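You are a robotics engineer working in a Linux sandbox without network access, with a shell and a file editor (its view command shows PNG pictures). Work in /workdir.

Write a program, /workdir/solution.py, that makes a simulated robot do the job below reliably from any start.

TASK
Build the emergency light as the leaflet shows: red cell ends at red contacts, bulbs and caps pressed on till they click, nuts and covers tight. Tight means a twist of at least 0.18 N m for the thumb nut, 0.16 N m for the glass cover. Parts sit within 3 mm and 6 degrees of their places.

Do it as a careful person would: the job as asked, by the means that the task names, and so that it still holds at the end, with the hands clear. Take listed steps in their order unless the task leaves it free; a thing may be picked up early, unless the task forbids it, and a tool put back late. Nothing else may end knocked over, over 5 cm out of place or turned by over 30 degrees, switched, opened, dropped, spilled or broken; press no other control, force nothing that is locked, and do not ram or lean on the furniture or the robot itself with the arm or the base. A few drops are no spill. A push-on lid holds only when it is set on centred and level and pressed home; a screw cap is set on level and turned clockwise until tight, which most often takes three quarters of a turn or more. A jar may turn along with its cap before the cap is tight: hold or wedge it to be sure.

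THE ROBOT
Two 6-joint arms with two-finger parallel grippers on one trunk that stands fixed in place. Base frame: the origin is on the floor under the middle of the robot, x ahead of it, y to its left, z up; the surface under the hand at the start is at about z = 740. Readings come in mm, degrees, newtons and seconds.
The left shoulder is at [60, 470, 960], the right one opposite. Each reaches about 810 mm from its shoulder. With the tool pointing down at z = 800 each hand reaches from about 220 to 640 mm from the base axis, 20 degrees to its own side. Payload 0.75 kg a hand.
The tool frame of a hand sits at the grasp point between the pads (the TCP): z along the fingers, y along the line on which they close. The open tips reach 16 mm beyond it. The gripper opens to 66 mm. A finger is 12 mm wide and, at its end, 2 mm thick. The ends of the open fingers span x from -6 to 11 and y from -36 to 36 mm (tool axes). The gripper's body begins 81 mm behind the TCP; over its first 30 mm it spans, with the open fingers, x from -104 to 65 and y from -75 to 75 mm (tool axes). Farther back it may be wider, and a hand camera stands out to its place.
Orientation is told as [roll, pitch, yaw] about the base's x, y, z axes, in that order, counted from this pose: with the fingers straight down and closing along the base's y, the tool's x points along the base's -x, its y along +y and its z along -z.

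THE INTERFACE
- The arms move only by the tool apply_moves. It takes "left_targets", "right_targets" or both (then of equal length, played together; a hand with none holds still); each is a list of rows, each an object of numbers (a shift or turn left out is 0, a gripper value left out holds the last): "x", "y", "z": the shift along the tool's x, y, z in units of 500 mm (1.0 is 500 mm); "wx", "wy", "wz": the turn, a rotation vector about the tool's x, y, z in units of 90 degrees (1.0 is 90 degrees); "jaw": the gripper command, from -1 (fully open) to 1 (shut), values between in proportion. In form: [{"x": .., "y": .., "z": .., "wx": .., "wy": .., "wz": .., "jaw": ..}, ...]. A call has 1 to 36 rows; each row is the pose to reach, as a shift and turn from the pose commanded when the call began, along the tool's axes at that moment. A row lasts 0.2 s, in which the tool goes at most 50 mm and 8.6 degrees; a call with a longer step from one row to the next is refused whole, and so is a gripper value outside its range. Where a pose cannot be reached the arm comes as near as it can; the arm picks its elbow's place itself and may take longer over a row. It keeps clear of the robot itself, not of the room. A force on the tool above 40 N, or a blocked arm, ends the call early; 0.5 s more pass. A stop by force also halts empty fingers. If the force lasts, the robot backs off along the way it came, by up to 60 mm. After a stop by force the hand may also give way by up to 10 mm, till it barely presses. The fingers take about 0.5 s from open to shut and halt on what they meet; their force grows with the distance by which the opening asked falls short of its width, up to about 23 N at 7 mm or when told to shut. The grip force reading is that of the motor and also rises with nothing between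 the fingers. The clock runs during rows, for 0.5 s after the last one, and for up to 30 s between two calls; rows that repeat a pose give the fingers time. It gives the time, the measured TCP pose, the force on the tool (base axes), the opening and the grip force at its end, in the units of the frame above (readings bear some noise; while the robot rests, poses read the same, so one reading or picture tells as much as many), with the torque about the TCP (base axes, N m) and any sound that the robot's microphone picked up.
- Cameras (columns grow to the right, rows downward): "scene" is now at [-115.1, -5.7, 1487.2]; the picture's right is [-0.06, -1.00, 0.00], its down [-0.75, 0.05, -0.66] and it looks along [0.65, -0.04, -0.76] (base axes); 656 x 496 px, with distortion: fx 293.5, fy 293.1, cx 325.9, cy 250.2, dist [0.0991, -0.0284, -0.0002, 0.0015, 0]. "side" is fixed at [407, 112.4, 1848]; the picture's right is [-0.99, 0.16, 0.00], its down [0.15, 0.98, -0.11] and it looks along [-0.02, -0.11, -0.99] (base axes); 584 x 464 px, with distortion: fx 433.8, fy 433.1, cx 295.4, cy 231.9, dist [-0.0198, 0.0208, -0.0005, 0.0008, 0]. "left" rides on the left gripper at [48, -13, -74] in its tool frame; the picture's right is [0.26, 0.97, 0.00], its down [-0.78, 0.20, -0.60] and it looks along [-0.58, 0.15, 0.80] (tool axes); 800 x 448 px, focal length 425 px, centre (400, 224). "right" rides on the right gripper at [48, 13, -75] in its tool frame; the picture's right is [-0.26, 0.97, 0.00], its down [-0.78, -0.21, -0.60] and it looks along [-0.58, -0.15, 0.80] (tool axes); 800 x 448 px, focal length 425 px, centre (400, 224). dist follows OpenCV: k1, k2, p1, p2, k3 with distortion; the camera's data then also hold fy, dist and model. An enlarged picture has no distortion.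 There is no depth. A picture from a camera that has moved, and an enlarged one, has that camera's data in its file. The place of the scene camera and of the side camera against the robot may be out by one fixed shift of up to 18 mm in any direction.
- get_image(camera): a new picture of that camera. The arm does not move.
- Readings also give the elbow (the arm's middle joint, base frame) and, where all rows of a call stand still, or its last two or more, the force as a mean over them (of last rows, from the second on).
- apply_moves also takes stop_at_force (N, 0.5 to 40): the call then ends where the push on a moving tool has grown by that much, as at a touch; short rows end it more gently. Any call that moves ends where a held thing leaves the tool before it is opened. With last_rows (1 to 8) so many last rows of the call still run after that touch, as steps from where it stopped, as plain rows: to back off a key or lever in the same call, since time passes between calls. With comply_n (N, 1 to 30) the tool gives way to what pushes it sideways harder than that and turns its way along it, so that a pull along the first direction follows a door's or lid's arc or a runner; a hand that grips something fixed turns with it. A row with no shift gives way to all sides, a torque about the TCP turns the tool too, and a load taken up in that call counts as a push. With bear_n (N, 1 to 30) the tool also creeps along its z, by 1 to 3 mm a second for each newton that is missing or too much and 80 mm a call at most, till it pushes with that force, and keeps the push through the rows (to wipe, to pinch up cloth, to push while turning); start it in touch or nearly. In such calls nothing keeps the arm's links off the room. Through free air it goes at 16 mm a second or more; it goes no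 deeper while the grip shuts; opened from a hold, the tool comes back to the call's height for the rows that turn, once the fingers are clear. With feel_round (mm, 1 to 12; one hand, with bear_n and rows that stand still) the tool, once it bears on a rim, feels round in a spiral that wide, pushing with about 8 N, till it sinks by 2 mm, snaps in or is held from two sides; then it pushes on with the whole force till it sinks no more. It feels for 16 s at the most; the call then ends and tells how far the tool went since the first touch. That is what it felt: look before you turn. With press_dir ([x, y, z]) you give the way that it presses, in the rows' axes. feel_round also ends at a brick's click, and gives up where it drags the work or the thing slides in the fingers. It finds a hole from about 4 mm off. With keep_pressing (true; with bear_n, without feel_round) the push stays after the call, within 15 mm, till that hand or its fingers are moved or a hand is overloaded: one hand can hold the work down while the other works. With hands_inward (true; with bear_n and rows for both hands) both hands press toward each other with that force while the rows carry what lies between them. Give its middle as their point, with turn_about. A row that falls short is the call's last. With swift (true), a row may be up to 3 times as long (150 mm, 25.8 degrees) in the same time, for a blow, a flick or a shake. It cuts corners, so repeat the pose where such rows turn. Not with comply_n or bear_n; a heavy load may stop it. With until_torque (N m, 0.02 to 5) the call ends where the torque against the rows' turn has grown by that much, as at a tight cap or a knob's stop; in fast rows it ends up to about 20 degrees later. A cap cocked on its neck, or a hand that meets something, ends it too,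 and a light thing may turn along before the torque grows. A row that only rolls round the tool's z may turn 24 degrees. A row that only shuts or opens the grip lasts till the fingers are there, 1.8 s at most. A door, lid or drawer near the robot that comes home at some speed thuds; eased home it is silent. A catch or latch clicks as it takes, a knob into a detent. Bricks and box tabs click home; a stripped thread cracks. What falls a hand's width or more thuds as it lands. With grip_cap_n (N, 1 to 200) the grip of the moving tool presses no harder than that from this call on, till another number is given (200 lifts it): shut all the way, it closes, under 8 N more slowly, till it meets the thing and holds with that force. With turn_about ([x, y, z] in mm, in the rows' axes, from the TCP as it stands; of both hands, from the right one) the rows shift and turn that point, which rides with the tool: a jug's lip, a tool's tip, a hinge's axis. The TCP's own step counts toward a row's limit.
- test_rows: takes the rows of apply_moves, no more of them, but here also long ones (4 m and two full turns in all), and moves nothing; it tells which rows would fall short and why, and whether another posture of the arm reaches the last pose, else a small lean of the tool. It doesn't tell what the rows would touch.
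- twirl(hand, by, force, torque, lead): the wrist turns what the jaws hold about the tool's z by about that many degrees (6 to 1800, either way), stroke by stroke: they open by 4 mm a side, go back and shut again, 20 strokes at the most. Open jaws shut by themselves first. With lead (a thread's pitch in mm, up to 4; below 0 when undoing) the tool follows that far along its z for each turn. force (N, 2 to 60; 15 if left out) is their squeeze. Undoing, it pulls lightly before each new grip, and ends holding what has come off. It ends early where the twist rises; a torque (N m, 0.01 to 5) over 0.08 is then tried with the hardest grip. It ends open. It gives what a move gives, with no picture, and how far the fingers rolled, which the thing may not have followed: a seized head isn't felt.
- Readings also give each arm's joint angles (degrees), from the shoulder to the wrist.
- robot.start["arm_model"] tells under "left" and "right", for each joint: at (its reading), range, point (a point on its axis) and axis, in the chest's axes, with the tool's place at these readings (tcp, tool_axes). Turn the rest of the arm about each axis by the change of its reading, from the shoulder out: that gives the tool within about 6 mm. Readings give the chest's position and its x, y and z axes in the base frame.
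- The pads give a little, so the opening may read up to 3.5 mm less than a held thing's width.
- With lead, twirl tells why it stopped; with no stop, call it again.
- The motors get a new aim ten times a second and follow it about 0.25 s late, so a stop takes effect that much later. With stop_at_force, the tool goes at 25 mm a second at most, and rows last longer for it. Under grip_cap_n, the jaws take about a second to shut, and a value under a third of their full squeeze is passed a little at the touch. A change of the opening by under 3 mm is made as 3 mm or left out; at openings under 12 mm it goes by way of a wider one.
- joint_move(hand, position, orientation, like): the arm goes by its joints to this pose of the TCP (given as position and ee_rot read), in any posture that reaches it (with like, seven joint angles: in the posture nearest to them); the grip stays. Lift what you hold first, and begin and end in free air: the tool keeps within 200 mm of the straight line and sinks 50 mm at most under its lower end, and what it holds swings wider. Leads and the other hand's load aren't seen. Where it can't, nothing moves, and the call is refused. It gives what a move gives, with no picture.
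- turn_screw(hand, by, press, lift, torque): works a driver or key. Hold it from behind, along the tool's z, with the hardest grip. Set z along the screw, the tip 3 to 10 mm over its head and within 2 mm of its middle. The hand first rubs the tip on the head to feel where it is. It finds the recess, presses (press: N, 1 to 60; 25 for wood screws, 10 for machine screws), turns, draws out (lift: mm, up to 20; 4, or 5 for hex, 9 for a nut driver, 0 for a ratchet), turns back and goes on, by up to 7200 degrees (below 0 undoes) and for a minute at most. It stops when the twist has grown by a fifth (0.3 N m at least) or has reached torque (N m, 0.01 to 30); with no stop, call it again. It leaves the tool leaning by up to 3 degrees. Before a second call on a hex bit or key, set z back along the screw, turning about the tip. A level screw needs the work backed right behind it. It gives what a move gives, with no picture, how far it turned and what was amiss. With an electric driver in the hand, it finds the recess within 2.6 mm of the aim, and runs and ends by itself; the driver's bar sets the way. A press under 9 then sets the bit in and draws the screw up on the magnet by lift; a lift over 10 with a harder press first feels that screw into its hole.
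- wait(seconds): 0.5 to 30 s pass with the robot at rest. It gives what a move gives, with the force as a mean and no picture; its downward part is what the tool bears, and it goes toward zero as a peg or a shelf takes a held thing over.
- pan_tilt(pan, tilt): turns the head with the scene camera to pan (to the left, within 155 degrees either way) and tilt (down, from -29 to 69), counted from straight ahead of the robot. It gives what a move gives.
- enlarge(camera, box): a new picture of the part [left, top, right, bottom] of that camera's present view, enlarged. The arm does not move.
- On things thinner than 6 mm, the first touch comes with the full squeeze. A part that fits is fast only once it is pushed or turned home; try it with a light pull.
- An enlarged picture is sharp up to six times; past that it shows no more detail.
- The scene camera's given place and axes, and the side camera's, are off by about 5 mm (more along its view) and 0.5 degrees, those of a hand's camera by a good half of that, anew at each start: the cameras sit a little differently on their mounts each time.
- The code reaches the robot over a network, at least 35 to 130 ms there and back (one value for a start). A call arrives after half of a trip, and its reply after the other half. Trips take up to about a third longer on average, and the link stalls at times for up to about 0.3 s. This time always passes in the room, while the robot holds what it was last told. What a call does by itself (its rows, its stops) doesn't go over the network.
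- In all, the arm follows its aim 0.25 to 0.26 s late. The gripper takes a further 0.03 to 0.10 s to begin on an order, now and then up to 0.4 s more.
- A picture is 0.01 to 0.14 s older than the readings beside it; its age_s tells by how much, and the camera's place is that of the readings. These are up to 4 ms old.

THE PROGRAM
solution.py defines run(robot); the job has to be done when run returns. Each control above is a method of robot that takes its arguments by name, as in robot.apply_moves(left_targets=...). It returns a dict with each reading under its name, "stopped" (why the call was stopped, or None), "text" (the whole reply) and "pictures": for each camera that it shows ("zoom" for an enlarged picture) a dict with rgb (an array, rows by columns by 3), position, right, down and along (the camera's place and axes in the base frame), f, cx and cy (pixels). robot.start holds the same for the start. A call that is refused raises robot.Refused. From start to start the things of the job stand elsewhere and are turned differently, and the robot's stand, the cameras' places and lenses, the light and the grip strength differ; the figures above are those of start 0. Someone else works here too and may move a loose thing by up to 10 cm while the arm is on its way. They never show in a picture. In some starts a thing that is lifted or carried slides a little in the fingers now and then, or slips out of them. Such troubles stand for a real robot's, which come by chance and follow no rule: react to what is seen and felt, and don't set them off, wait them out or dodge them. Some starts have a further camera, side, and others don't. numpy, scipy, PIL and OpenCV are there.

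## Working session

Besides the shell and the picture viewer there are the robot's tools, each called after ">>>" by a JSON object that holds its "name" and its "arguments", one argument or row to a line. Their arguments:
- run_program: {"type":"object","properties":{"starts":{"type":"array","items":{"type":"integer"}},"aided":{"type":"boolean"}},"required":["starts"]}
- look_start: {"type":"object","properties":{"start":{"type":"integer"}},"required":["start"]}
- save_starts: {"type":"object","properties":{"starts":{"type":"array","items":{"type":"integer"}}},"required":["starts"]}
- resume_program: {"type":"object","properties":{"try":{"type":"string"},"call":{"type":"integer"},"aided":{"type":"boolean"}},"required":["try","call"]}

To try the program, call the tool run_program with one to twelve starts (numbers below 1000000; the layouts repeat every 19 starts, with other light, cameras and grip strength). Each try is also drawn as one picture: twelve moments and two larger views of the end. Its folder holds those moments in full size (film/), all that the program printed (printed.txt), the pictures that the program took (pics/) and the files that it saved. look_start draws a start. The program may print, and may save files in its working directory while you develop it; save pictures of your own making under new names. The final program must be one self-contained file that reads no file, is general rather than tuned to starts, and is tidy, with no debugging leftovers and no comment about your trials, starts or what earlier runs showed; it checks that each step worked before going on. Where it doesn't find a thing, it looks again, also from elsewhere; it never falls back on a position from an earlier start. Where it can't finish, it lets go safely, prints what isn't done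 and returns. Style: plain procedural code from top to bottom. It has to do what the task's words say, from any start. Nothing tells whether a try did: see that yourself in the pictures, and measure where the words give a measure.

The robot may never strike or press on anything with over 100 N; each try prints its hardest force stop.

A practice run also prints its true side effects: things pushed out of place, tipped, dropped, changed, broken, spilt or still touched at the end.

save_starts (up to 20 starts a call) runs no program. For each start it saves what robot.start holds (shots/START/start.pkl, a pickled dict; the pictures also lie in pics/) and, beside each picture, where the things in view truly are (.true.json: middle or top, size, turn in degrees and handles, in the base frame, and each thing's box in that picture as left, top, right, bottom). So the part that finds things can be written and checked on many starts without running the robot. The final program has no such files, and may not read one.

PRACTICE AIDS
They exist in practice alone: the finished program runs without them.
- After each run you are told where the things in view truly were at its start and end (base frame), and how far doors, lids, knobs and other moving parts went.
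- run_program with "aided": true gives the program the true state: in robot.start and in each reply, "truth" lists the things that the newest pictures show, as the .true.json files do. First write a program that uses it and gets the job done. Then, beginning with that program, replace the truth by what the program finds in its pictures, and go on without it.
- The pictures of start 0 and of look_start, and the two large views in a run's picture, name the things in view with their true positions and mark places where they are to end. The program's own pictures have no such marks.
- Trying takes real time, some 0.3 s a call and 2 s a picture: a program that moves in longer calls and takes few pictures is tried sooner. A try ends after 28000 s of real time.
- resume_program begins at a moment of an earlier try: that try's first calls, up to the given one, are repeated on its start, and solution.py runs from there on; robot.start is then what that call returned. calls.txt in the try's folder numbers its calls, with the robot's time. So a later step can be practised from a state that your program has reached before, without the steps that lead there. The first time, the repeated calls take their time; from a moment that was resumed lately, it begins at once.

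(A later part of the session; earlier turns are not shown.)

```bash
cd /workdir && sed -n 521,1090p solution.py
```

```text
    score = peak * strength[:, 1:-1] * np.exp(-0.5 * (offsets[1:-1] / (1.3 * reach)) ** 2)
    row, best = np.arange(len(pixels)), score.argmax(1) + 1
    low, top, high = slope[row, best - 1], slope[row, best], slope[row, best + 1]
    shift = np.clip(0.5 * (high - low) / np.maximum(2 * top - low - high, 1e-6), -0.5, 0.5)
    return offsets[best] + 0.5 * shift, strength[row, best] * peak[row, best - 1]


def shift_search(view, solids, T, others, reach, stride, most=200):
    """Slides the expected edges over the picture, up to reach pixels; gives the best match and the pose for it."""
    points, normals, tint_a, tint_b = visible_edges(view, solids, T, others, 4.0)
    if len(points) < 8:
        return 0.0, T
    pick = np.linspace(0, len(points) - 1, min(len(points), most)).astype(int)
    pixels, gap = project(view, carry(T, points[pick])), normals[pick] * (0.8 + 0.6 * stride)
    line = np.arange(-reach, reach + 0.1, stride)
    shifts = np.stack(np.meshgrid(line, line), -1).reshape(-1, 1, 2)
    before, after = sample(view['tint'], pixels - gap + shifts), sample(view['tint'], pixels + gap + shifts)
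    score = edge_strength(before, after, tint_a[pick], tint_b[pick]).mean(1)
    middle = carry(T, points[pick].mean(0))
    moved = on_level(view, project(view, middle) + shifts[score.argmax(), 0], middle[2])
    return float(score.max()), shifted(T, moved - middle)


def fit(views, solids, T, others=(), spread=(20, 20, 20, 5, 5, 5), reaches=(12, 6, 3), prior=None, spacing=5.0):
    """Moves a shape till its edges lie on those in the views; gives the pose, the share of edges found and their firmness."""
    prior, spread = T if prior is None else prior, np.array(spread, float)
    for reach in reaches:
        found = []
        for view in views:
            points, normals, tint_a, tint_b = visible_edges(view, solids, T, others, spacing)
            if len(points):
                pixels = project(view, carry(T, points))
                offset, strength = find_edges(view, pixels, normals, tint_a, tint_b, reach)
                found.append((view, points, normals, (pixels * normals).sum(1) + offset, strength))
        if sum(len(f[1]) for f in found) < 12:
            return prior, 0.0, np.zeros((6, 6))
        strength = np.concatenate([f[4] for f in found])

        def misfit(pose):
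            return np.concatenate([(project(v, carry(pose, p)) * n).sum(1) - at for v, p, n, at, _ in found])
        for scale in np.geomspace(reach * 0.6, max(0.7, reach * 0.15), 5):
            miss = misfit(T)
            J = np.stack([(misfit(nudged(T, 0.01 * e)) - miss) / 0.01 for e in np.eye(6)], 1)
            weight = strength / (1 + (miss / scale) ** 2) ** 2 / (3 * scale) ** 2
            firmness = J.T * weight @ J
            T = nudged(T, -np.linalg.solve(firmness + np.diag(spread ** -2),
                                           J.T * weight @ miss + gap_between(T, prior) / spread ** 2))
    return T, float(np.sum((np.abs(misfit(T)) < 1.5) & (strength > 0.15)) / (len(strength) + 4)), firmness


# ---------------------------------------------------------------- the things of the job, in mm

FLOOR_Z, WALL_Z, STUD_X, LAMP_X, PEG_Y, PLATE_Z, BLOCK_Z = 12.6, 44.0, 130.0, 62.0, 16.0, 4.0, 19.9
CELL_X = (-86.0, -53.0, -20.0, 13.0)
POCKETS = {'surge module': (83.0, 28.0, 11.6, 14.6), 'mains terminal': (83.0, -26.0, 11.6, 18.6),
           'charger module': (46.0, 0.0, 9.6, 35.6)}
ALONG_X = frame(turn(y=90), (0, 0, 9))


def housing_shape():
    solids = [box(FLOOR, 0, 0, 4.5, FLOOR_Z, 111, 56)]
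    for s in (-1, 1):
        solids += [box(ORANGE, 0, 58 * s, 4, WALL_Z, 115, 2), box(ORANGE, 113 * s, 0, 4, WALL_Z, 2, 60),
                   box(ORANGE, 122.5 * s, 0, 30.5, WALL_Z, 7.5, 12), tube(ORANGE, STUD_X * s, 0, 30.5, WALL_Z, 12),
                   tube(STEEL, STUD_X * s, 0, WALL_Z, 59.8, 3)]
        for i, x in enumerate(CELL_X):
            solids.append(box(RED if (s > 0) == (i % 2 == 0) else BLACK, x, 36.27 * s, FLOOR_Z, FLOOR_Z + 14.4, 7.56, 2.65))
            solids += [box(BLACK, x + side, 22 * s, FLOOR_Z, FLOOR_Z + 8.7, 1.25, 2.7) for side in (-10.9, 10.9)]
        for x, y, a, b in POCKETS.values():
            solids += [box(BLACK, x + (a + 0.87) * s, y, FLOOR_Z, FLOOR_Z + 4.05, 0.87, b + 1.73),
                       box(BLACK, x, y + (b + 0.87) * s, FLOOR_Z, FLOOR_Z + 4.05, a + 1.73, 0.87)]
    return solids


def plate_shape():
    solids = [box(ORANGE, 0, 0, 0, PLATE_Z, 115, 60), box(ORANGE, 0, 0, PLATE_Z, BLOCK_Z, 12, 28),
              box(RED, 0, -42.2, PLATE_Z, PLATE_Z + 0.1, 15, 6)]
    for s in (-1, 1):
        solids += [box(ORANGE, 120.6 * s, 0, 0, PLATE_Z, 5.6, 12), tube(ORANGE, STUD_X * s, 0, 0, PLATE_Z, 12, 4),
                   box(ORANGE, 128.1 * s, 7.9, 0, PLATE_Z, 1.9, 4.1), box(ORANGE, 128.1 * s, -7.9, 0, PLATE_Z, 1.9, 4.1),
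                   tube(ORANGE, LAMP_X * s, 0, PLATE_Z, 13.7, 24, 21.3), tube(STEEL, LAMP_X * s, 0, 13.7, 13.8, 24, 21.3),
                   tube(WHITE, LAMP_X * s, 0, PLATE_Z, 11, 6), tube(STEEL, 0, PEG_Y * s, BLOCK_Z, 25.6, 3.4),
                   tube(GREEN if s > 0 else RED, 0, PEG_Y * s, BLOCK_Z, BLOCK_Z + 0.1, 10.4)]
    return solids


def part(solids, half, height, keys, count, fold, model=np.eye(4), rough=None):
    """Half sizes and height as it stands, telling materials, how many there are, and after how many degrees it looks the same."""
    return dict(solids=np.array(solids, float), rough=np.array(rough or solids, float), half=half, height=height,
                keys=keys, count=count, fold=fold, model=model)


CAP_HOLE = [tube(BLACK, 0, 0, -0.1, 0, 4.6)]
KINDS = {
    'housing': part(housing_shape(), (142, 60), 44, [ORANGE, FLOOR], 1, 360),
    'front plate': part(plate_shape(), (142, 60), 20, [ORANGE], 1, 360),
    'cell': part([tube(TABLE, 0, 0, -32.4, -32.3, 8.9), tube(GREEN, 0, 0, -32.3, 20.6, 9), tube(RED, 0, 0, 20.6, 32.3, 9)],
                 (32.5, 9), 18, [GREEN], 4, 360, ALONG_X),
    'charger module': part([box(BLACK, 0, 0, 0, 27.3, 8.95, 34.95)], (9, 35), 28, [BLACK], 1, 180),
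    'surge module': part([box(BLUE, 0, 0, 0, 23.5, 10.8, 13.75)], (11, 14), 24, [BLUE], 1, 180),
    'mains terminal': part([box(WHITE, 0, 0, 0, 17.9, 10.9, 17.9)]
                           + [tube(BRASS, x, y, 17.9, 18.6, 3.2) for x in (-5, 5) for y in (-11, 0, 11)],
                           (11, 18), 18, [WHITE], 1, 180),
    'thumb nut': part([tube(BRASS, 0, 0, z0, z1, radius, 3.7)
                       for z0, z1, radius in ((13, 23.5, 12.55), (2.5, 13, 7.3), (0, 2.5, 8.9))]
                      + [tube(BLACK, 0, 0, 0.1, 23.4, 3.7)], (12.8, 12.8), 24, [BRASS], 2, 0),
    'green cap': part([tube(GREEN, 0, 0, z0, z1, radius) for z0, z1, radius in
                       ((0, 11.7, 7.8), (11.7, 13.5, 7.1), (13.5, 15.1, 5.9), (15.1, 16.1, 4.4), (16.1, 16.8, 2.5))] + CAP_HOLE,
                      (7.8, 7.8), 17, [GREEN], 1, 0),
    'red cap': part([tube(RED, 0, 0, 0, 11.8, 9.5), tube(RED, 0, 0, 11.8, 14.8, 7.5)] + CAP_HOLE, (9.5, 9.5), 15, [RED], 1, 0),
    'bulb': part([tube(WHITE, 0, 0, 0, 25.8, 14.85), tube(YELLOW, 0, 0, 25.8, 25.9, 8.25)], (15, 15), 26, [WHITE, YELLOW], 2, 0),
    'reflector': part([tube(MIRROR, 0, 0, 0, 33.9, 20.8, 19.9), tube(SHADE, 0, 0, 0, 33.9, 19.9, 18.95),
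                       tube(STEEL, 0, 0, 33.9, 34, 20.8, 18.95),
                       tube(SHADE, 0, 0, 0, 1, 18.95, 16.8)],
                      (20.5, 20.5), 34, [SHADE, BLACK], 2, 0,
                      rough=[tube(TABLE, 0, 0, 0, 33.9, 19.4), tube(SHADE, 0, 0, 33.9, 34, 19.4)]),
    'glass cover': part([tube(BLACK, 0, 0, 0, 20, 28.0, 24.2), tube(BLACK, 0, 0, 20, 39.9, 28.4, 23.2),
                         tube(GLASS, 0, 0, 39.9, 40, 23.9),
                         tube(GLASS, 0, 0, 36.5, 36.6, 23.6)],
                        (28.5, 28.5), 40, [BLACK, GLASS], 2, 0)}

# A finger as two convex pieces: the blade and the knuckle, with y counted from its gripping face.
FINGER = (np.array([(x, y, 16) for x in (-3.3, 8.5) for y in (0, 2)]
                   + [(x, y, -55) for x in (-16.5, 26) for y in (0.5, 27)], float),
          np.array([(23, 3, -38.5), (23, 15, -38.5), (34, 3, -58), (34, 48, -58), (-10, 3, -55), (-10, 34, -55)], float))


def finger_outlines(view, T, gap):
    return [cv2.convexHull(project(view, carry(T, (piece + (0, gap / 2, 0)) * (1, s, 1))).astype(np.float32))[:, 0]
            for piece in FINGER for s in (-1, 1)]


# ---------------------------------------------------------------- finding things

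PLATFORM_X, PLATFORM_Z, STAND_Z = 172.0, 833.0, 12.0


def plan_view(views, low, high):
    """The views of one camera as one picture that looks straight down, with a pixel for each millimetre of the table."""
    eye = views[0]['T'][:3, 3]
    T, f = frame(np.diag([1.0, -1.0, -1.0]), eye), eye[2] - TABLE_Z
    shadow = (PLATFORM_X + 3 - eye[0]) * f / max(eye[2] - PLATFORM_Z, 1)
    nearest = max(low[0], eye[0] + shadow if eye[0] < PLATFORM_X else PLATFORM_X)
    x, y = np.meshgrid(np.arange(int(min(nearest, high[0] - 40)), int(high[0])), np.arange(int(high[1]), int(low[1]), -1))
    ground = np.stack([x, y, np.full(x.shape, TABLE_Z)], -1)
    rgb, seen = np.zeros(x.shape + (3,), np.uint8), np.zeros(x.shape, bool)
    gain = np.median([view['gain'] for view in views], 0)
    for view in views:
        clear = np.ones(view['rgb'].shape[:2], np.uint8)
        for hull in view['blind']:
            cv2.fillConvexPoly(clear, hull.astype(np.int32), 0)
        pixels = project(view, ground).astype(np.float32)
        inside = cv2.remap(cv2.erode(clear, np.ones((9, 9)), borderValue=0), pixels, None, cv2.INTER_NEAREST) > 0
        rgb[inside & ~seen] = sample(cv2.blur(view['rgb'], (2, 2) if view['f'] > 1.8 * f else (1, 1)), pixels)[inside & ~seen]
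        seen |= inside
    plan = make_view(rgb, T, f, (eye[0] - x[0, 0], y[0, 0] - eye[1]), gain=gain)
    return dict(plan, seen=seen, rough=True)


def likeness(plan, materials):
    """From 0 to 1 for each pixel: how much it looks like one of the materials."""
    best = 0
    for tint in plan['tints'][list(materials)].reshape(-1, 3):
        off = cv2.transform((plan['tint'] - tint) ** 2, np.float32([[1 / 0.4 ** 2, 1 / 0.22 ** 2, 1 / 0.22 ** 2]]))
        best = np.maximum(best, 1 / (1 + off * off / 4))
    return best * plan['seen']


def bare_table(plan):
    """The pixels that show the table top, in light or in shade."""
    light, red, green = np.moveaxis(plan['tint'] - plan['tints'][TABLE, 0], -1, 0)
    return plan['seen'] & (light > -0.75) & (light < 0.35) & (np.abs(red) < 0.2) & (np.abs(green) < 0.15)


def table_top(plan):
    """The pixels within the table's edges, as far as they show."""
    bare = cv2.morphologyEx(bare_table(plan).astype(np.uint8), cv2.MORPH_OPEN, np.ones((21, 21)), borderValue=0)
    return cv2.fillConvexPoly(np.zeros_like(bare), cv2.convexHull(cv2.findNonZero(bare)), 1) > 0 if bare.any() else bare > 0


def body(thing, rough=False):
    kind = KINDS[thing['kind']]
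    return kind['rough' if rough else 'solids'], thing['pose'] @ kind['model']


def rim_points(thing):
    solids, T = body(thing)
    return carry(T, outline(solids, (0, 0, 0), 3)[0])


def reach_of(thing):
    return float(np.hypot(*KINDS[thing['kind']]['half'])) if KINDS[thing['kind']]['fold'] else KINDS[thing['kind']]['half'][0]


def neighbours(thing, things):
    """The shapes of the things that are near enough to hide this one or to lie behind it."""
    return [body(other) for other in things if other is not thing
            and np.linalg.norm(other['pose'][:2, 3] - thing['pose'][:2, 3]) < reach_of(other) + reach_of(thing) + 45]


def refit(views, thing, things, spread, reaches, **options):
    """Fits a thing to the views; gives its pose and the share of its edges that were found."""
    T, quality, _ = fit(views, *body(thing, 'rough' in views[0]), neighbours(thing, things), spread, reaches, **options)
    return T @ inverse(KINDS[thing['kind']]['model']), quality


def covered(plan, things):
    """The pixels that the things take up."""
    mask = np.zeros(plan['seen'].shape, np.uint8)
    for thing in things:
        (a, b), height = KINDS[thing['kind']]['half'], KINDS[thing['kind']]['height']
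        hulls = [[(x, y, z) for x in (-a, a) for y in (-b, b) for z in (0, height)]]
        if a > 100:
            hulls = [[(x, y, z) for x in (-c, c) for y in (-d, d) for z in (0, height)] for c, d in ((115, 60), (142, 12))]
        elif not KINDS[thing['kind']]['fold']:
            hulls = [[(a * np.cos(t), a * np.sin(t), z) for t in np.arange(0, 6.3, 0.5) for z in (0, height)]]
        for hull in hulls:
            cv2.fillConvexPoly(mask, cv2.convexHull(project(plan, carry(thing['pose'], hull)).round().astype(np.int32)), 1)
    return mask > 0


def detect(plan, name, known, foot=None):
    """Candidates of one kind in a plan view, best first: patches of its colours whose edges fit its shape."""
    kind = KINDS[name]
    narrow, wide, large = min(kind['half']), max(kind['half']), max(kind['half']) > 100
    bare = bare_table(plan)
    free = cv2.dilate(covered(plan, known).astype(np.uint8), np.ones((3, 3))) == 0
    own = likeness(plan, kind['keys']) * (table_top(plan) & ~bare & free)
    spot = min(0.55 * narrow + 0.15 * wide, 35)
    density, surround = (cv2.GaussianBlur(own.astype(np.float32), (0, 0), width, borderType=cv2.BORDER_CONSTANT)
                         for width in (spot, min(2.5 * spot, 80)))
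    table = cv2.blur(bare.astype(np.float32), (int(2.6 * wide + 30),) * 2)
    promise = (density - 0.8 * surround) * np.minimum(table + 0.1, 0.6)
    peaks = (promise >= cv2.dilate(promise, np.ones((int(1.5 * narrow) | 1,) * 2))) & (density > 0.15) & (table > 0.12)
    rows, columns = np.nonzero(peaks)
    order = np.argsort(-promise[peaks])[:3 if large else kind['count'] + 5]
    foot = foot or TABLE_Z + {'front plate': STAND_Z, 'cell': 2}.get(name, 0)
    found = []
    for pixel in np.c_[columns, rows][order]:
        x, y, _ = on_level(plan, pixel, foot + (1.0 if name == 'reflector' else 0.6) * kind['height'])
        guesses = [dict(kind=name, pose=level(x, y, foot, yaw)) for yaw in np.arange(0, kind['fold'] or 1, 10 if large else 15)]
        others = neighbours(guesses[0], known)
        tries = [shift_search(plan, *body(guess, True), others, *((72, 6.0, 140) if large else (12 + 0.25 * wide, 2.0, 70)))
                 for guess in guesses]
        fits = []
        for _, T in sorted(tries, key=lambda t: -t[0])[:4 if large else 3]:
            thing = dict(kind=name, pose=T @ inverse(kind['model']))
            spread, reaches = ((30, 30, 30, 0.3, 0.3, 8), (10, 7, 5, 3)) if large else ((9, 9, 0.5, 0.3, 0.3, 8), (4, 3))
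            thing['pose'], thing['score'] = refit([plan], thing, known, spread, reaches, spacing=4.0 if large else 2.5)
            fits.append(thing)
        found.append(max(fits, key=lambda thing: thing['score']))
    return sorted(found, key=lambda thing: -thing['score'])


def overlap(thing, other):
< truncated lines 256-272 >
...'glass cover', 'cell', 'bulb', 'mains terminal', 'surge module'],
                  ['charger module', 'thumb nut', 'green cap', 'red cap', 'reflector']]:
        wanted = [name for name in group
                  if name in names and sum(thing['kind'] == name for thing in known) < KINDS[name]['count']]
        candidates = [thing for name in wanted for thing in detect(plan, name, known + found)]
        for thing in sorted(candidates, key=standing, reverse=True):
            room = KINDS[thing['kind']]['count'] - sum(other['kind'] == thing['kind'] for other in known + found)
            if room > 0 and standing(thing) > 0.5 and not any(overlap(thing, other) for other in known + found):
                found.append(thing)
    return found


def scene_views():
    """Enlarged pictures of the scene camera that together cover the table."""
    camera = world['scene']
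    corners = carry(inverse(camera_pose(camera)), [(x, y, TABLE_Z) for x in (175, 500, 830) for y in (-620, 0, 720)])
    lens = np.array([[camera['f'], 0, camera['cx']], [0, camera['f'], camera['cy']], [0, 0, 1]])
    pixels = cv2.projectPoints(corners, np.zeros(3), np.zeros(3), lens, np.array(camera.get('dist', np.zeros(5))))[0][:, 0]
    size = np.array(camera['rgb'].shape[1::-1])
    low, high = np.maximum(pixels.min(0), 0), np.minimum(pixels.max(0), size)
    tiles = np.ceil((high - low) / (0.72 * camera['f'])).astype(int)
    views = []
    for tile in np.ndindex(*tiles):
        corner = low + (high - low) * tile / tiles
        area = np.r_[np.maximum(corner - 3, 0), np.minimum(corner + (high - low) / tiles + 3, size)]
        picture = ask('enlarge', camera='scene', box=area.tolist())['pictures']['zoom']
        views.append(make_view(picture['rgb'], shifted(camera_pose(picture), world['scene_shift']), picture['f'],
                               (picture['cx'] - 0.5, picture['cy'] - 0.5)))
    return views


def hand_view(hand):
    picture = ask('get_image', camera=hand)['pictures'][hand]
    view = make_view(picture['rgb'], tool(hand) @ camera_mount(hand), picture['f'], (picture['cx'] - 0.5, picture['cy'] - 0.5))
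    view['blind'] = finger_outlines(view, tool(hand), opening(hand))
    return view


# ---------------------------------------------------------------- room to move

def things_of(name):
    return [thing for thing in world['things'] if thing['kind'] == name]


def loose(name):
    """The things of a kind that may be taken next: one that has missed its seat goes first."""
    things = [thing for thing in things_of(name) if 'seat' not in thing]
    return [thing for thing in things if thing.get('astray')] or things


def spare_parts():
    """The small things that are still to be built in."""
    return [thing for thing in world['things'] if 'seat' not in thing and thing['kind'] != 'front plate']


def built():
    """The housing and all that sits in it."""
    return [thing for thing in world['things'] if 'seat' in thing]


def map_room(plan):
    """Notes the heights of what else stands on the table: low racks, the sloping leaflet and steep boxes."""
    taken = cv2.dilate(covered(plan, world['things']).astype(np.uint8), np.ones((15, 15))) > 0
    other = cv2.morphologyEx((~bare_table(plan) & ~taken).astype(np.uint8), cv2.MORPH_OPEN, np.ones((5, 5)))
    stand = covered(plan, [world['stand']])
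    tall = cv2.morphologyEx(other * ~stand, cv2.MORPH_OPEN, np.ones((75, 75)))
    tall[:, :max(int(project(plan, (500, 0, TABLE_Z))[0]), 0)] = 0
    tall = cv2.dilate(tall, np.ones((17, 17)))
    _, labels, sizes, _ = cv2.connectedComponentsWithStats(tall)
    slopes = cv2.dilate(np.where(sizes[:, cv2.CC_STAT_HEIGHT] > 300, 1.4, 6.0)[labels] * tall, np.ones((101, 1)))
    world['room'] = dict(plan=plan, low=np.where(stand, 12.0, 1.5) * other, high=np.minimum(slopes.cumsum(1), 300),
                         tall=tall > 0, bare=(other + tall == 0) & ~taken, table=bare_table(plan))


def pixels_at(plan, points):
    """The rows and columns of a plan view that show the points."""
    pixels = np.clip(project(plan, points).round().astype(int), 0, np.array(plan['seen'].shape[::-1]) - 1)
    return tuple(pixels.T[::-1])


def room_height(points):
    """How high the room is built up under the points; a tall thing counts where the scene camera sees it behind the point."""
    room = world['room']
    under = pixels_at(room['plan'], points * (1, 1, 0) + TABLE_Z * UP)
    heights = np.maximum(room['low'][under], room['high'][under] * room['tall'][pixels_at(room['plan'], points)])
    return np.where(points[:, 0] < PLATFORM_X + 4, PLATFORM_Z, TABLE_Z + heights)


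def distance_to(solids, T, points):
    """About how far the nearest of the points is from the solids."""
    local = carry(inverse(T), points)[:, None]
    dx, dy, z = np.abs(local[..., 0] - solids[:, 1]), np.abs(local[..., 1] - solids[:, 2]), local[..., 2]
    radius, a, b = np.hypot(dx, dy), solids[:, 5], solids[:, 6]
    flat = np.where(solids[:, 0], np.maximum(radius - a, np.where(b > 0, b - radius, -99)), np.maximum(dx - a, dy - b))
    return np.maximum(flat, np.maximum(solids[:, 3] - z, z - solids[:, 4])).min()


def clearance(points, ignore=()):
    """How far the points stay from everything on the table, up to 30 mm."""
    least = min((points[:, 2] - room_height(points)).min(), 30)
    for thing in world['things']:
        if not any(thing is other for other in ignore):
            x, y, z = (points - thing['pose'][:3, 3]).T
            near = (np.hypot(x, y) < reach_of(thing) + 30) & (z < KINDS[thing['kind']]['height'] + 50)
            if near.any():
                least = min(least, distance_to(*body(thing), points[near]))
    return least


# Points on the two fingers when they are shut, in the tool frame, and the way that each of them opens.
FINGER_SKIN, OPENING_WAY = np.array([
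    [((-3.2 - 0.36 * b) * (1 - u) + (8.5 + 0.27 * b) * u, s * v * (2 + 0.35 * b), 16 - b), (0, s, 0)]
    for b in (0, 4, 9, 14, 20, 27, 35, 45, 57, 69) for u in (0, 0.5, 1) for v in (0, 1) for s in (-1, 1)]).swapaxes(0, 1)
# The rail of the fingers, the camera, the block behind the hand and the wrist.
BODY_SKIN = np.array([*product((-22, 22), np.linspace(-76, 76, 9), (-64, -92)),
                      *product((38, 52, 66), (-27, 0, 27), (-70, -97)),
                      *product((-55, -82, -106, -124), (-28, 0, 28), (-99, -140)),
                      *product((-38, 38), (-38, 38), (-130, -190))], float)


def finger_skin(gap):
    return FINGER_SKIN + OPENING_WAY * gap / 2


def hand_clearance(T, gap, ignore=()):
    """The room round the fingers; the body of the hand has to have 6 mm more."""
    return min(clearance(carry(T, finger_skin(gap)), ignore), clearance(carry(T, BODY_SKIN)) - 6)


def way_clearance(hand, poses):
    """The least room that the hand and what it holds have on the way through the poses."""
    stops = [joints(hand)] + [joints_for(hand, T) for T in poses]
    held, least = arms[hand]['held'], 30
    for first, last in zip(stops, stops[1:]):
        count = rows_needed(hand, first, last, 25) + 1
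        for i in range(1, count + 1):
            T = true_pose(hand, first + (last - first) * i / count)
            least = min(least, hand_clearance(T, opening(hand), [held]))
            if held:
                least = min(least, clearance(carry(T @ arms[hand]['grip'], foot_of(held)), [held]))
    return least


def foot_of(thing):
    """Points round the foot of a thing, in its own frame."""
    kind = KINDS[thing['kind']]
    a, b = kind['half']
    if not kind['fold']:
        return np.array([(a * np.cos(t), a * np.sin(t), 0) for t in np.linspace(0, 2 * np.pi, 13)] + [(0, 0, 0)])
    points = np.array([(x, y, 0) for x in np.linspace(-a, a, int(a / 5) + 2) for y in np.linspace(-b, b, int(b / 5) + 2)])
    return points[(np.abs(points[:, 0]) < 118) | (np.abs(points[:, 1]) < 15)]


def within_reach(hand, T):
    """The pose, or the nearest one towards the shoulder that the hand can reach."""
    inward = (SHOULDER[hand] - T[:3, 3]) * (1, 1, 0)
    poses = (shifted(T, inward / np.linalg.norm(inward) * step) for step in range(0, 200, 5))
    return next((pose for pose in poses if reachable(hand, pose)), T)


def go(hand, T, gap=None):
    """Brings the hand through free air to a pose: directly, or else higher and nearer to the robot."""
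    start = tool(hand)
    middle = true_pose(hand, (joints(hand) + joints_for(hand, T)) / 2)
    detours = [[]] + [[shifted(pose, (min(-back, 0) * (pose[0, 3] > 400), 0, rise)) for pose in poses]
                      for rise, back in ((35, 0), (70, 0), (70, 70), (120, 130))
                      for poses in ([middle], [start, T], [start, middle, T])]
    best, route = -np.inf, [T]
    for detour in detours:
        poses = [within_reach(hand, pose) for pose in detour] + [T]
        room = way_clearance(hand, poses)
        if room > best + 3:
            best, route = room, poses
        if best > 14:
            break
    for pose in route:
        travel(hand, pose, gap)


def park(hand):
    """Moves a hand out of the other's way and out of the scene camera's view."""
    T = frame(attitude(30 * SIDE[hand]), (270, 700 * SIDE[hand], 960))
    if np.linalg.norm(tool(hand)[:3, 3] - T[:3, 3]) > 40:
        (go if 'room' in world else travel)(hand, T)


def make_way(hand):
    park(HANDS[1 - HANDS.index(hand)])


# ---------------------------------------------------------------- trimming the arms and cameras

TRIM_SPREAD = np.array([1, 1, 1, 3, 3, 3, 5, 5, 5, 3, 3, 3, 0.4, 0.4, 0.4])


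def attitude(yaw, tilt=0.0, lean=0.0):
    """Fingers down, then leant about the tool's x, tilted about its y and turned about the vertical."""
    return turn(z=yaw) @ turn(y=tilt) @ turn(x=lean) @ FINGERS_DOWN


def look_pose(hand, point, R, distance):
    """The pose in which the hand's camera has the point just above the middle of its picture."""
    mount = camera_mount(hand)
    return frame(R, point - R @ (mount[:3, :3] @ (0, -0.12 * distance, distance) + mount[:3, 3]))


def varied_looks(hand, points, count):
    """Poses that look at the points with the joints as different as can be."""
    poses = [look_pose(hand, point, attitude(yaw, tilt, lean), distance) for point in points for yaw in range(-180, 180, 30)
             for tilt in (-20, 0, 25) for lean in (-25, 0, 25) for distance in (215, 290)]
    poses = [T for T in poses if T[2, 3] > 865 and T[0, 3] > 260 and reachable(hand, T) and hand_clearance(T, 66) > 20]
    if not poses:
        return []
    angles = np.array([joints_for(hand, T) for T in poses]) / (20, 30, 40, 25, 25, 70)
    chosen = [np.linalg.norm(angles - angles.mean(0), axis=1).argmin()]
    while len(chosen) < count:
        chosen.append(np.linalg.norm(angles[:, None] - angles[chosen], axis=2).min(1).argmax())
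    return [poses[i] for i in chosen[:1] + sorted(chosen[1:], key=lambda i: angles[i, 5])]


def sight(view, thing, doubt):
    """Fits a large thing freely to one view in which it may be off by so many pixels; gives pose, share of edges and weights."""
    solids, T = body(thing)
    tries = [shift_search(view, solids, nudged(T, (0, 0, 0, 0, 0, yaw)), (), doubt, doubt / 18) for yaw in (-4, 0, 4)]
    T, quality, firmness = fit([view], solids, max(tries, key=lambda t: t[0])[1], (), (30, 30, 30, 6, 6, 6), (16, 12, 8, 5, 3, 3))
    spread = np.linalg.inv(firmness + 1e-4 * np.eye(6)) + np.diag([0.6] * 3 + [0.2] * 3) ** 2
    return T, quality, np.linalg.cholesky(np.linalg.inv(spread)).T


def solve_trims(sightings, landmarks, guesses):
    """Sets the trims of both arms and the places of the landmarks so that all sightings agree; gives each one's misfit."""
    def unpack(values):
        trims = dict(zip(HANDS, values[:30].reshape(2, 15) * TRIM_SPREAD))
        common = np.r_[values[30:32] * 12, 0, 0, 0, values[32]]
        return trims, [nudged(T, common + (4 * x, 4 * y, 0, 0, 0, yaw))
                       for T, (x, y, yaw) in zip(guesses, values[33:].reshape(-1, 3))]

    def misfit(values):
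        trims, poses = unpack(values)
        cameras = [true_pose(hand, q, trims[hand]) @ camera_mount(hand, trims[hand]) for hand, q, *_ in sightings]
        return np.concatenate([weights @ gap_between(camera @ seen, poses[number])
                               for camera, (*_, number, seen, weights) in zip(cameras, sightings)] + [values])
    result = least_squares(misfit, np.zeros(33 + 3 * len(landmarks)), loss='soft_l1', f_scale=2.5, xtol=1e-4)
    trims, poses = unpack(result.x)
    for hand in HANDS:
        arms[hand]['trim'] = trims[hand]
    for thing, T in zip(landmarks, poses):
        thing['pose'] = T
    return np.linalg.norm(result.fun[:6 * len(sightings)].reshape(-1, 6), axis=1)


def calibrate():
    """Each hand looks at the housing and the plate from many sides; that tells where its fingers and camera truly are."""
    landmarks = things_of('housing') + things_of('front plate')
    guesses, sightings = [thing['pose'] for thing in landmarks], []
    for hand in HANDS:
        points = [thing['pose'][:3, 3] + (0, 50 * SIDE[hand], 15) for thing in landmarks]
        for T in varied_looks(hand, points, 9):
            try:
                go(hand, T)
            except Trouble:
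                continue
            view = hand_view(hand)
            known = sum(sighting[0] == hand for sighting in sightings)
            for number, thing in enumerate(landmarks):
                seen, quality, weights = sight(view, thing, 120 if known < 2 else 60)
                if quality > 0.6:
                    sightings.append((hand, joints(hand), number, inverse(view['T']) @ seen, weights))
            if sightings:
                misfits = solve_trims(sightings, landmarks, guesses)
        park(hand)
    if min(sum(sighting[0] == hand for sighting in sightings) for hand in HANDS) < 5:
        raise Trouble('the hands have not seen the housing and the plate well enough')
    solve_trims([sighting for sighting, misfit in zip(sightings, misfits) if misfit < 8], landmarks, guesses)


def table_plan(views):
    return plan_view(views, (170, -560), (860, 700))


def trim_all():
    """Finds the housing and the plate, and trims the arms and the scene camera by them."""
    for hand in HANDS:
        park(hand)
    plan = table_plan(scene_views())
    world['things'] = recognise(plan, ['housing', 'front plate'], [])
    if len(world['things']) < 2:
        raise Trouble('the housing or the front plate is not in sight')
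    world['stand'] = dict(things_of('front plate')[0])
    map_room(plan)
    seen = [thing['pose'][:3, 3] for thing in world['things']]
    for thing in world['things']:
        thing['pose'] = levelled(thing['pose'], TABLE_Z + STAND_Z * (thing['kind'] == 'front plate'))
    calibrate()
    world['scene_shift'] = np.mean([thing['pose'][:3, 3] - place for thing, place in zip(world['things'], seen)], 0)
    world['stand'] = dict(things_of('front plate')[0])
    things_of('housing')[0]['seat'] = np.eye(4)
```

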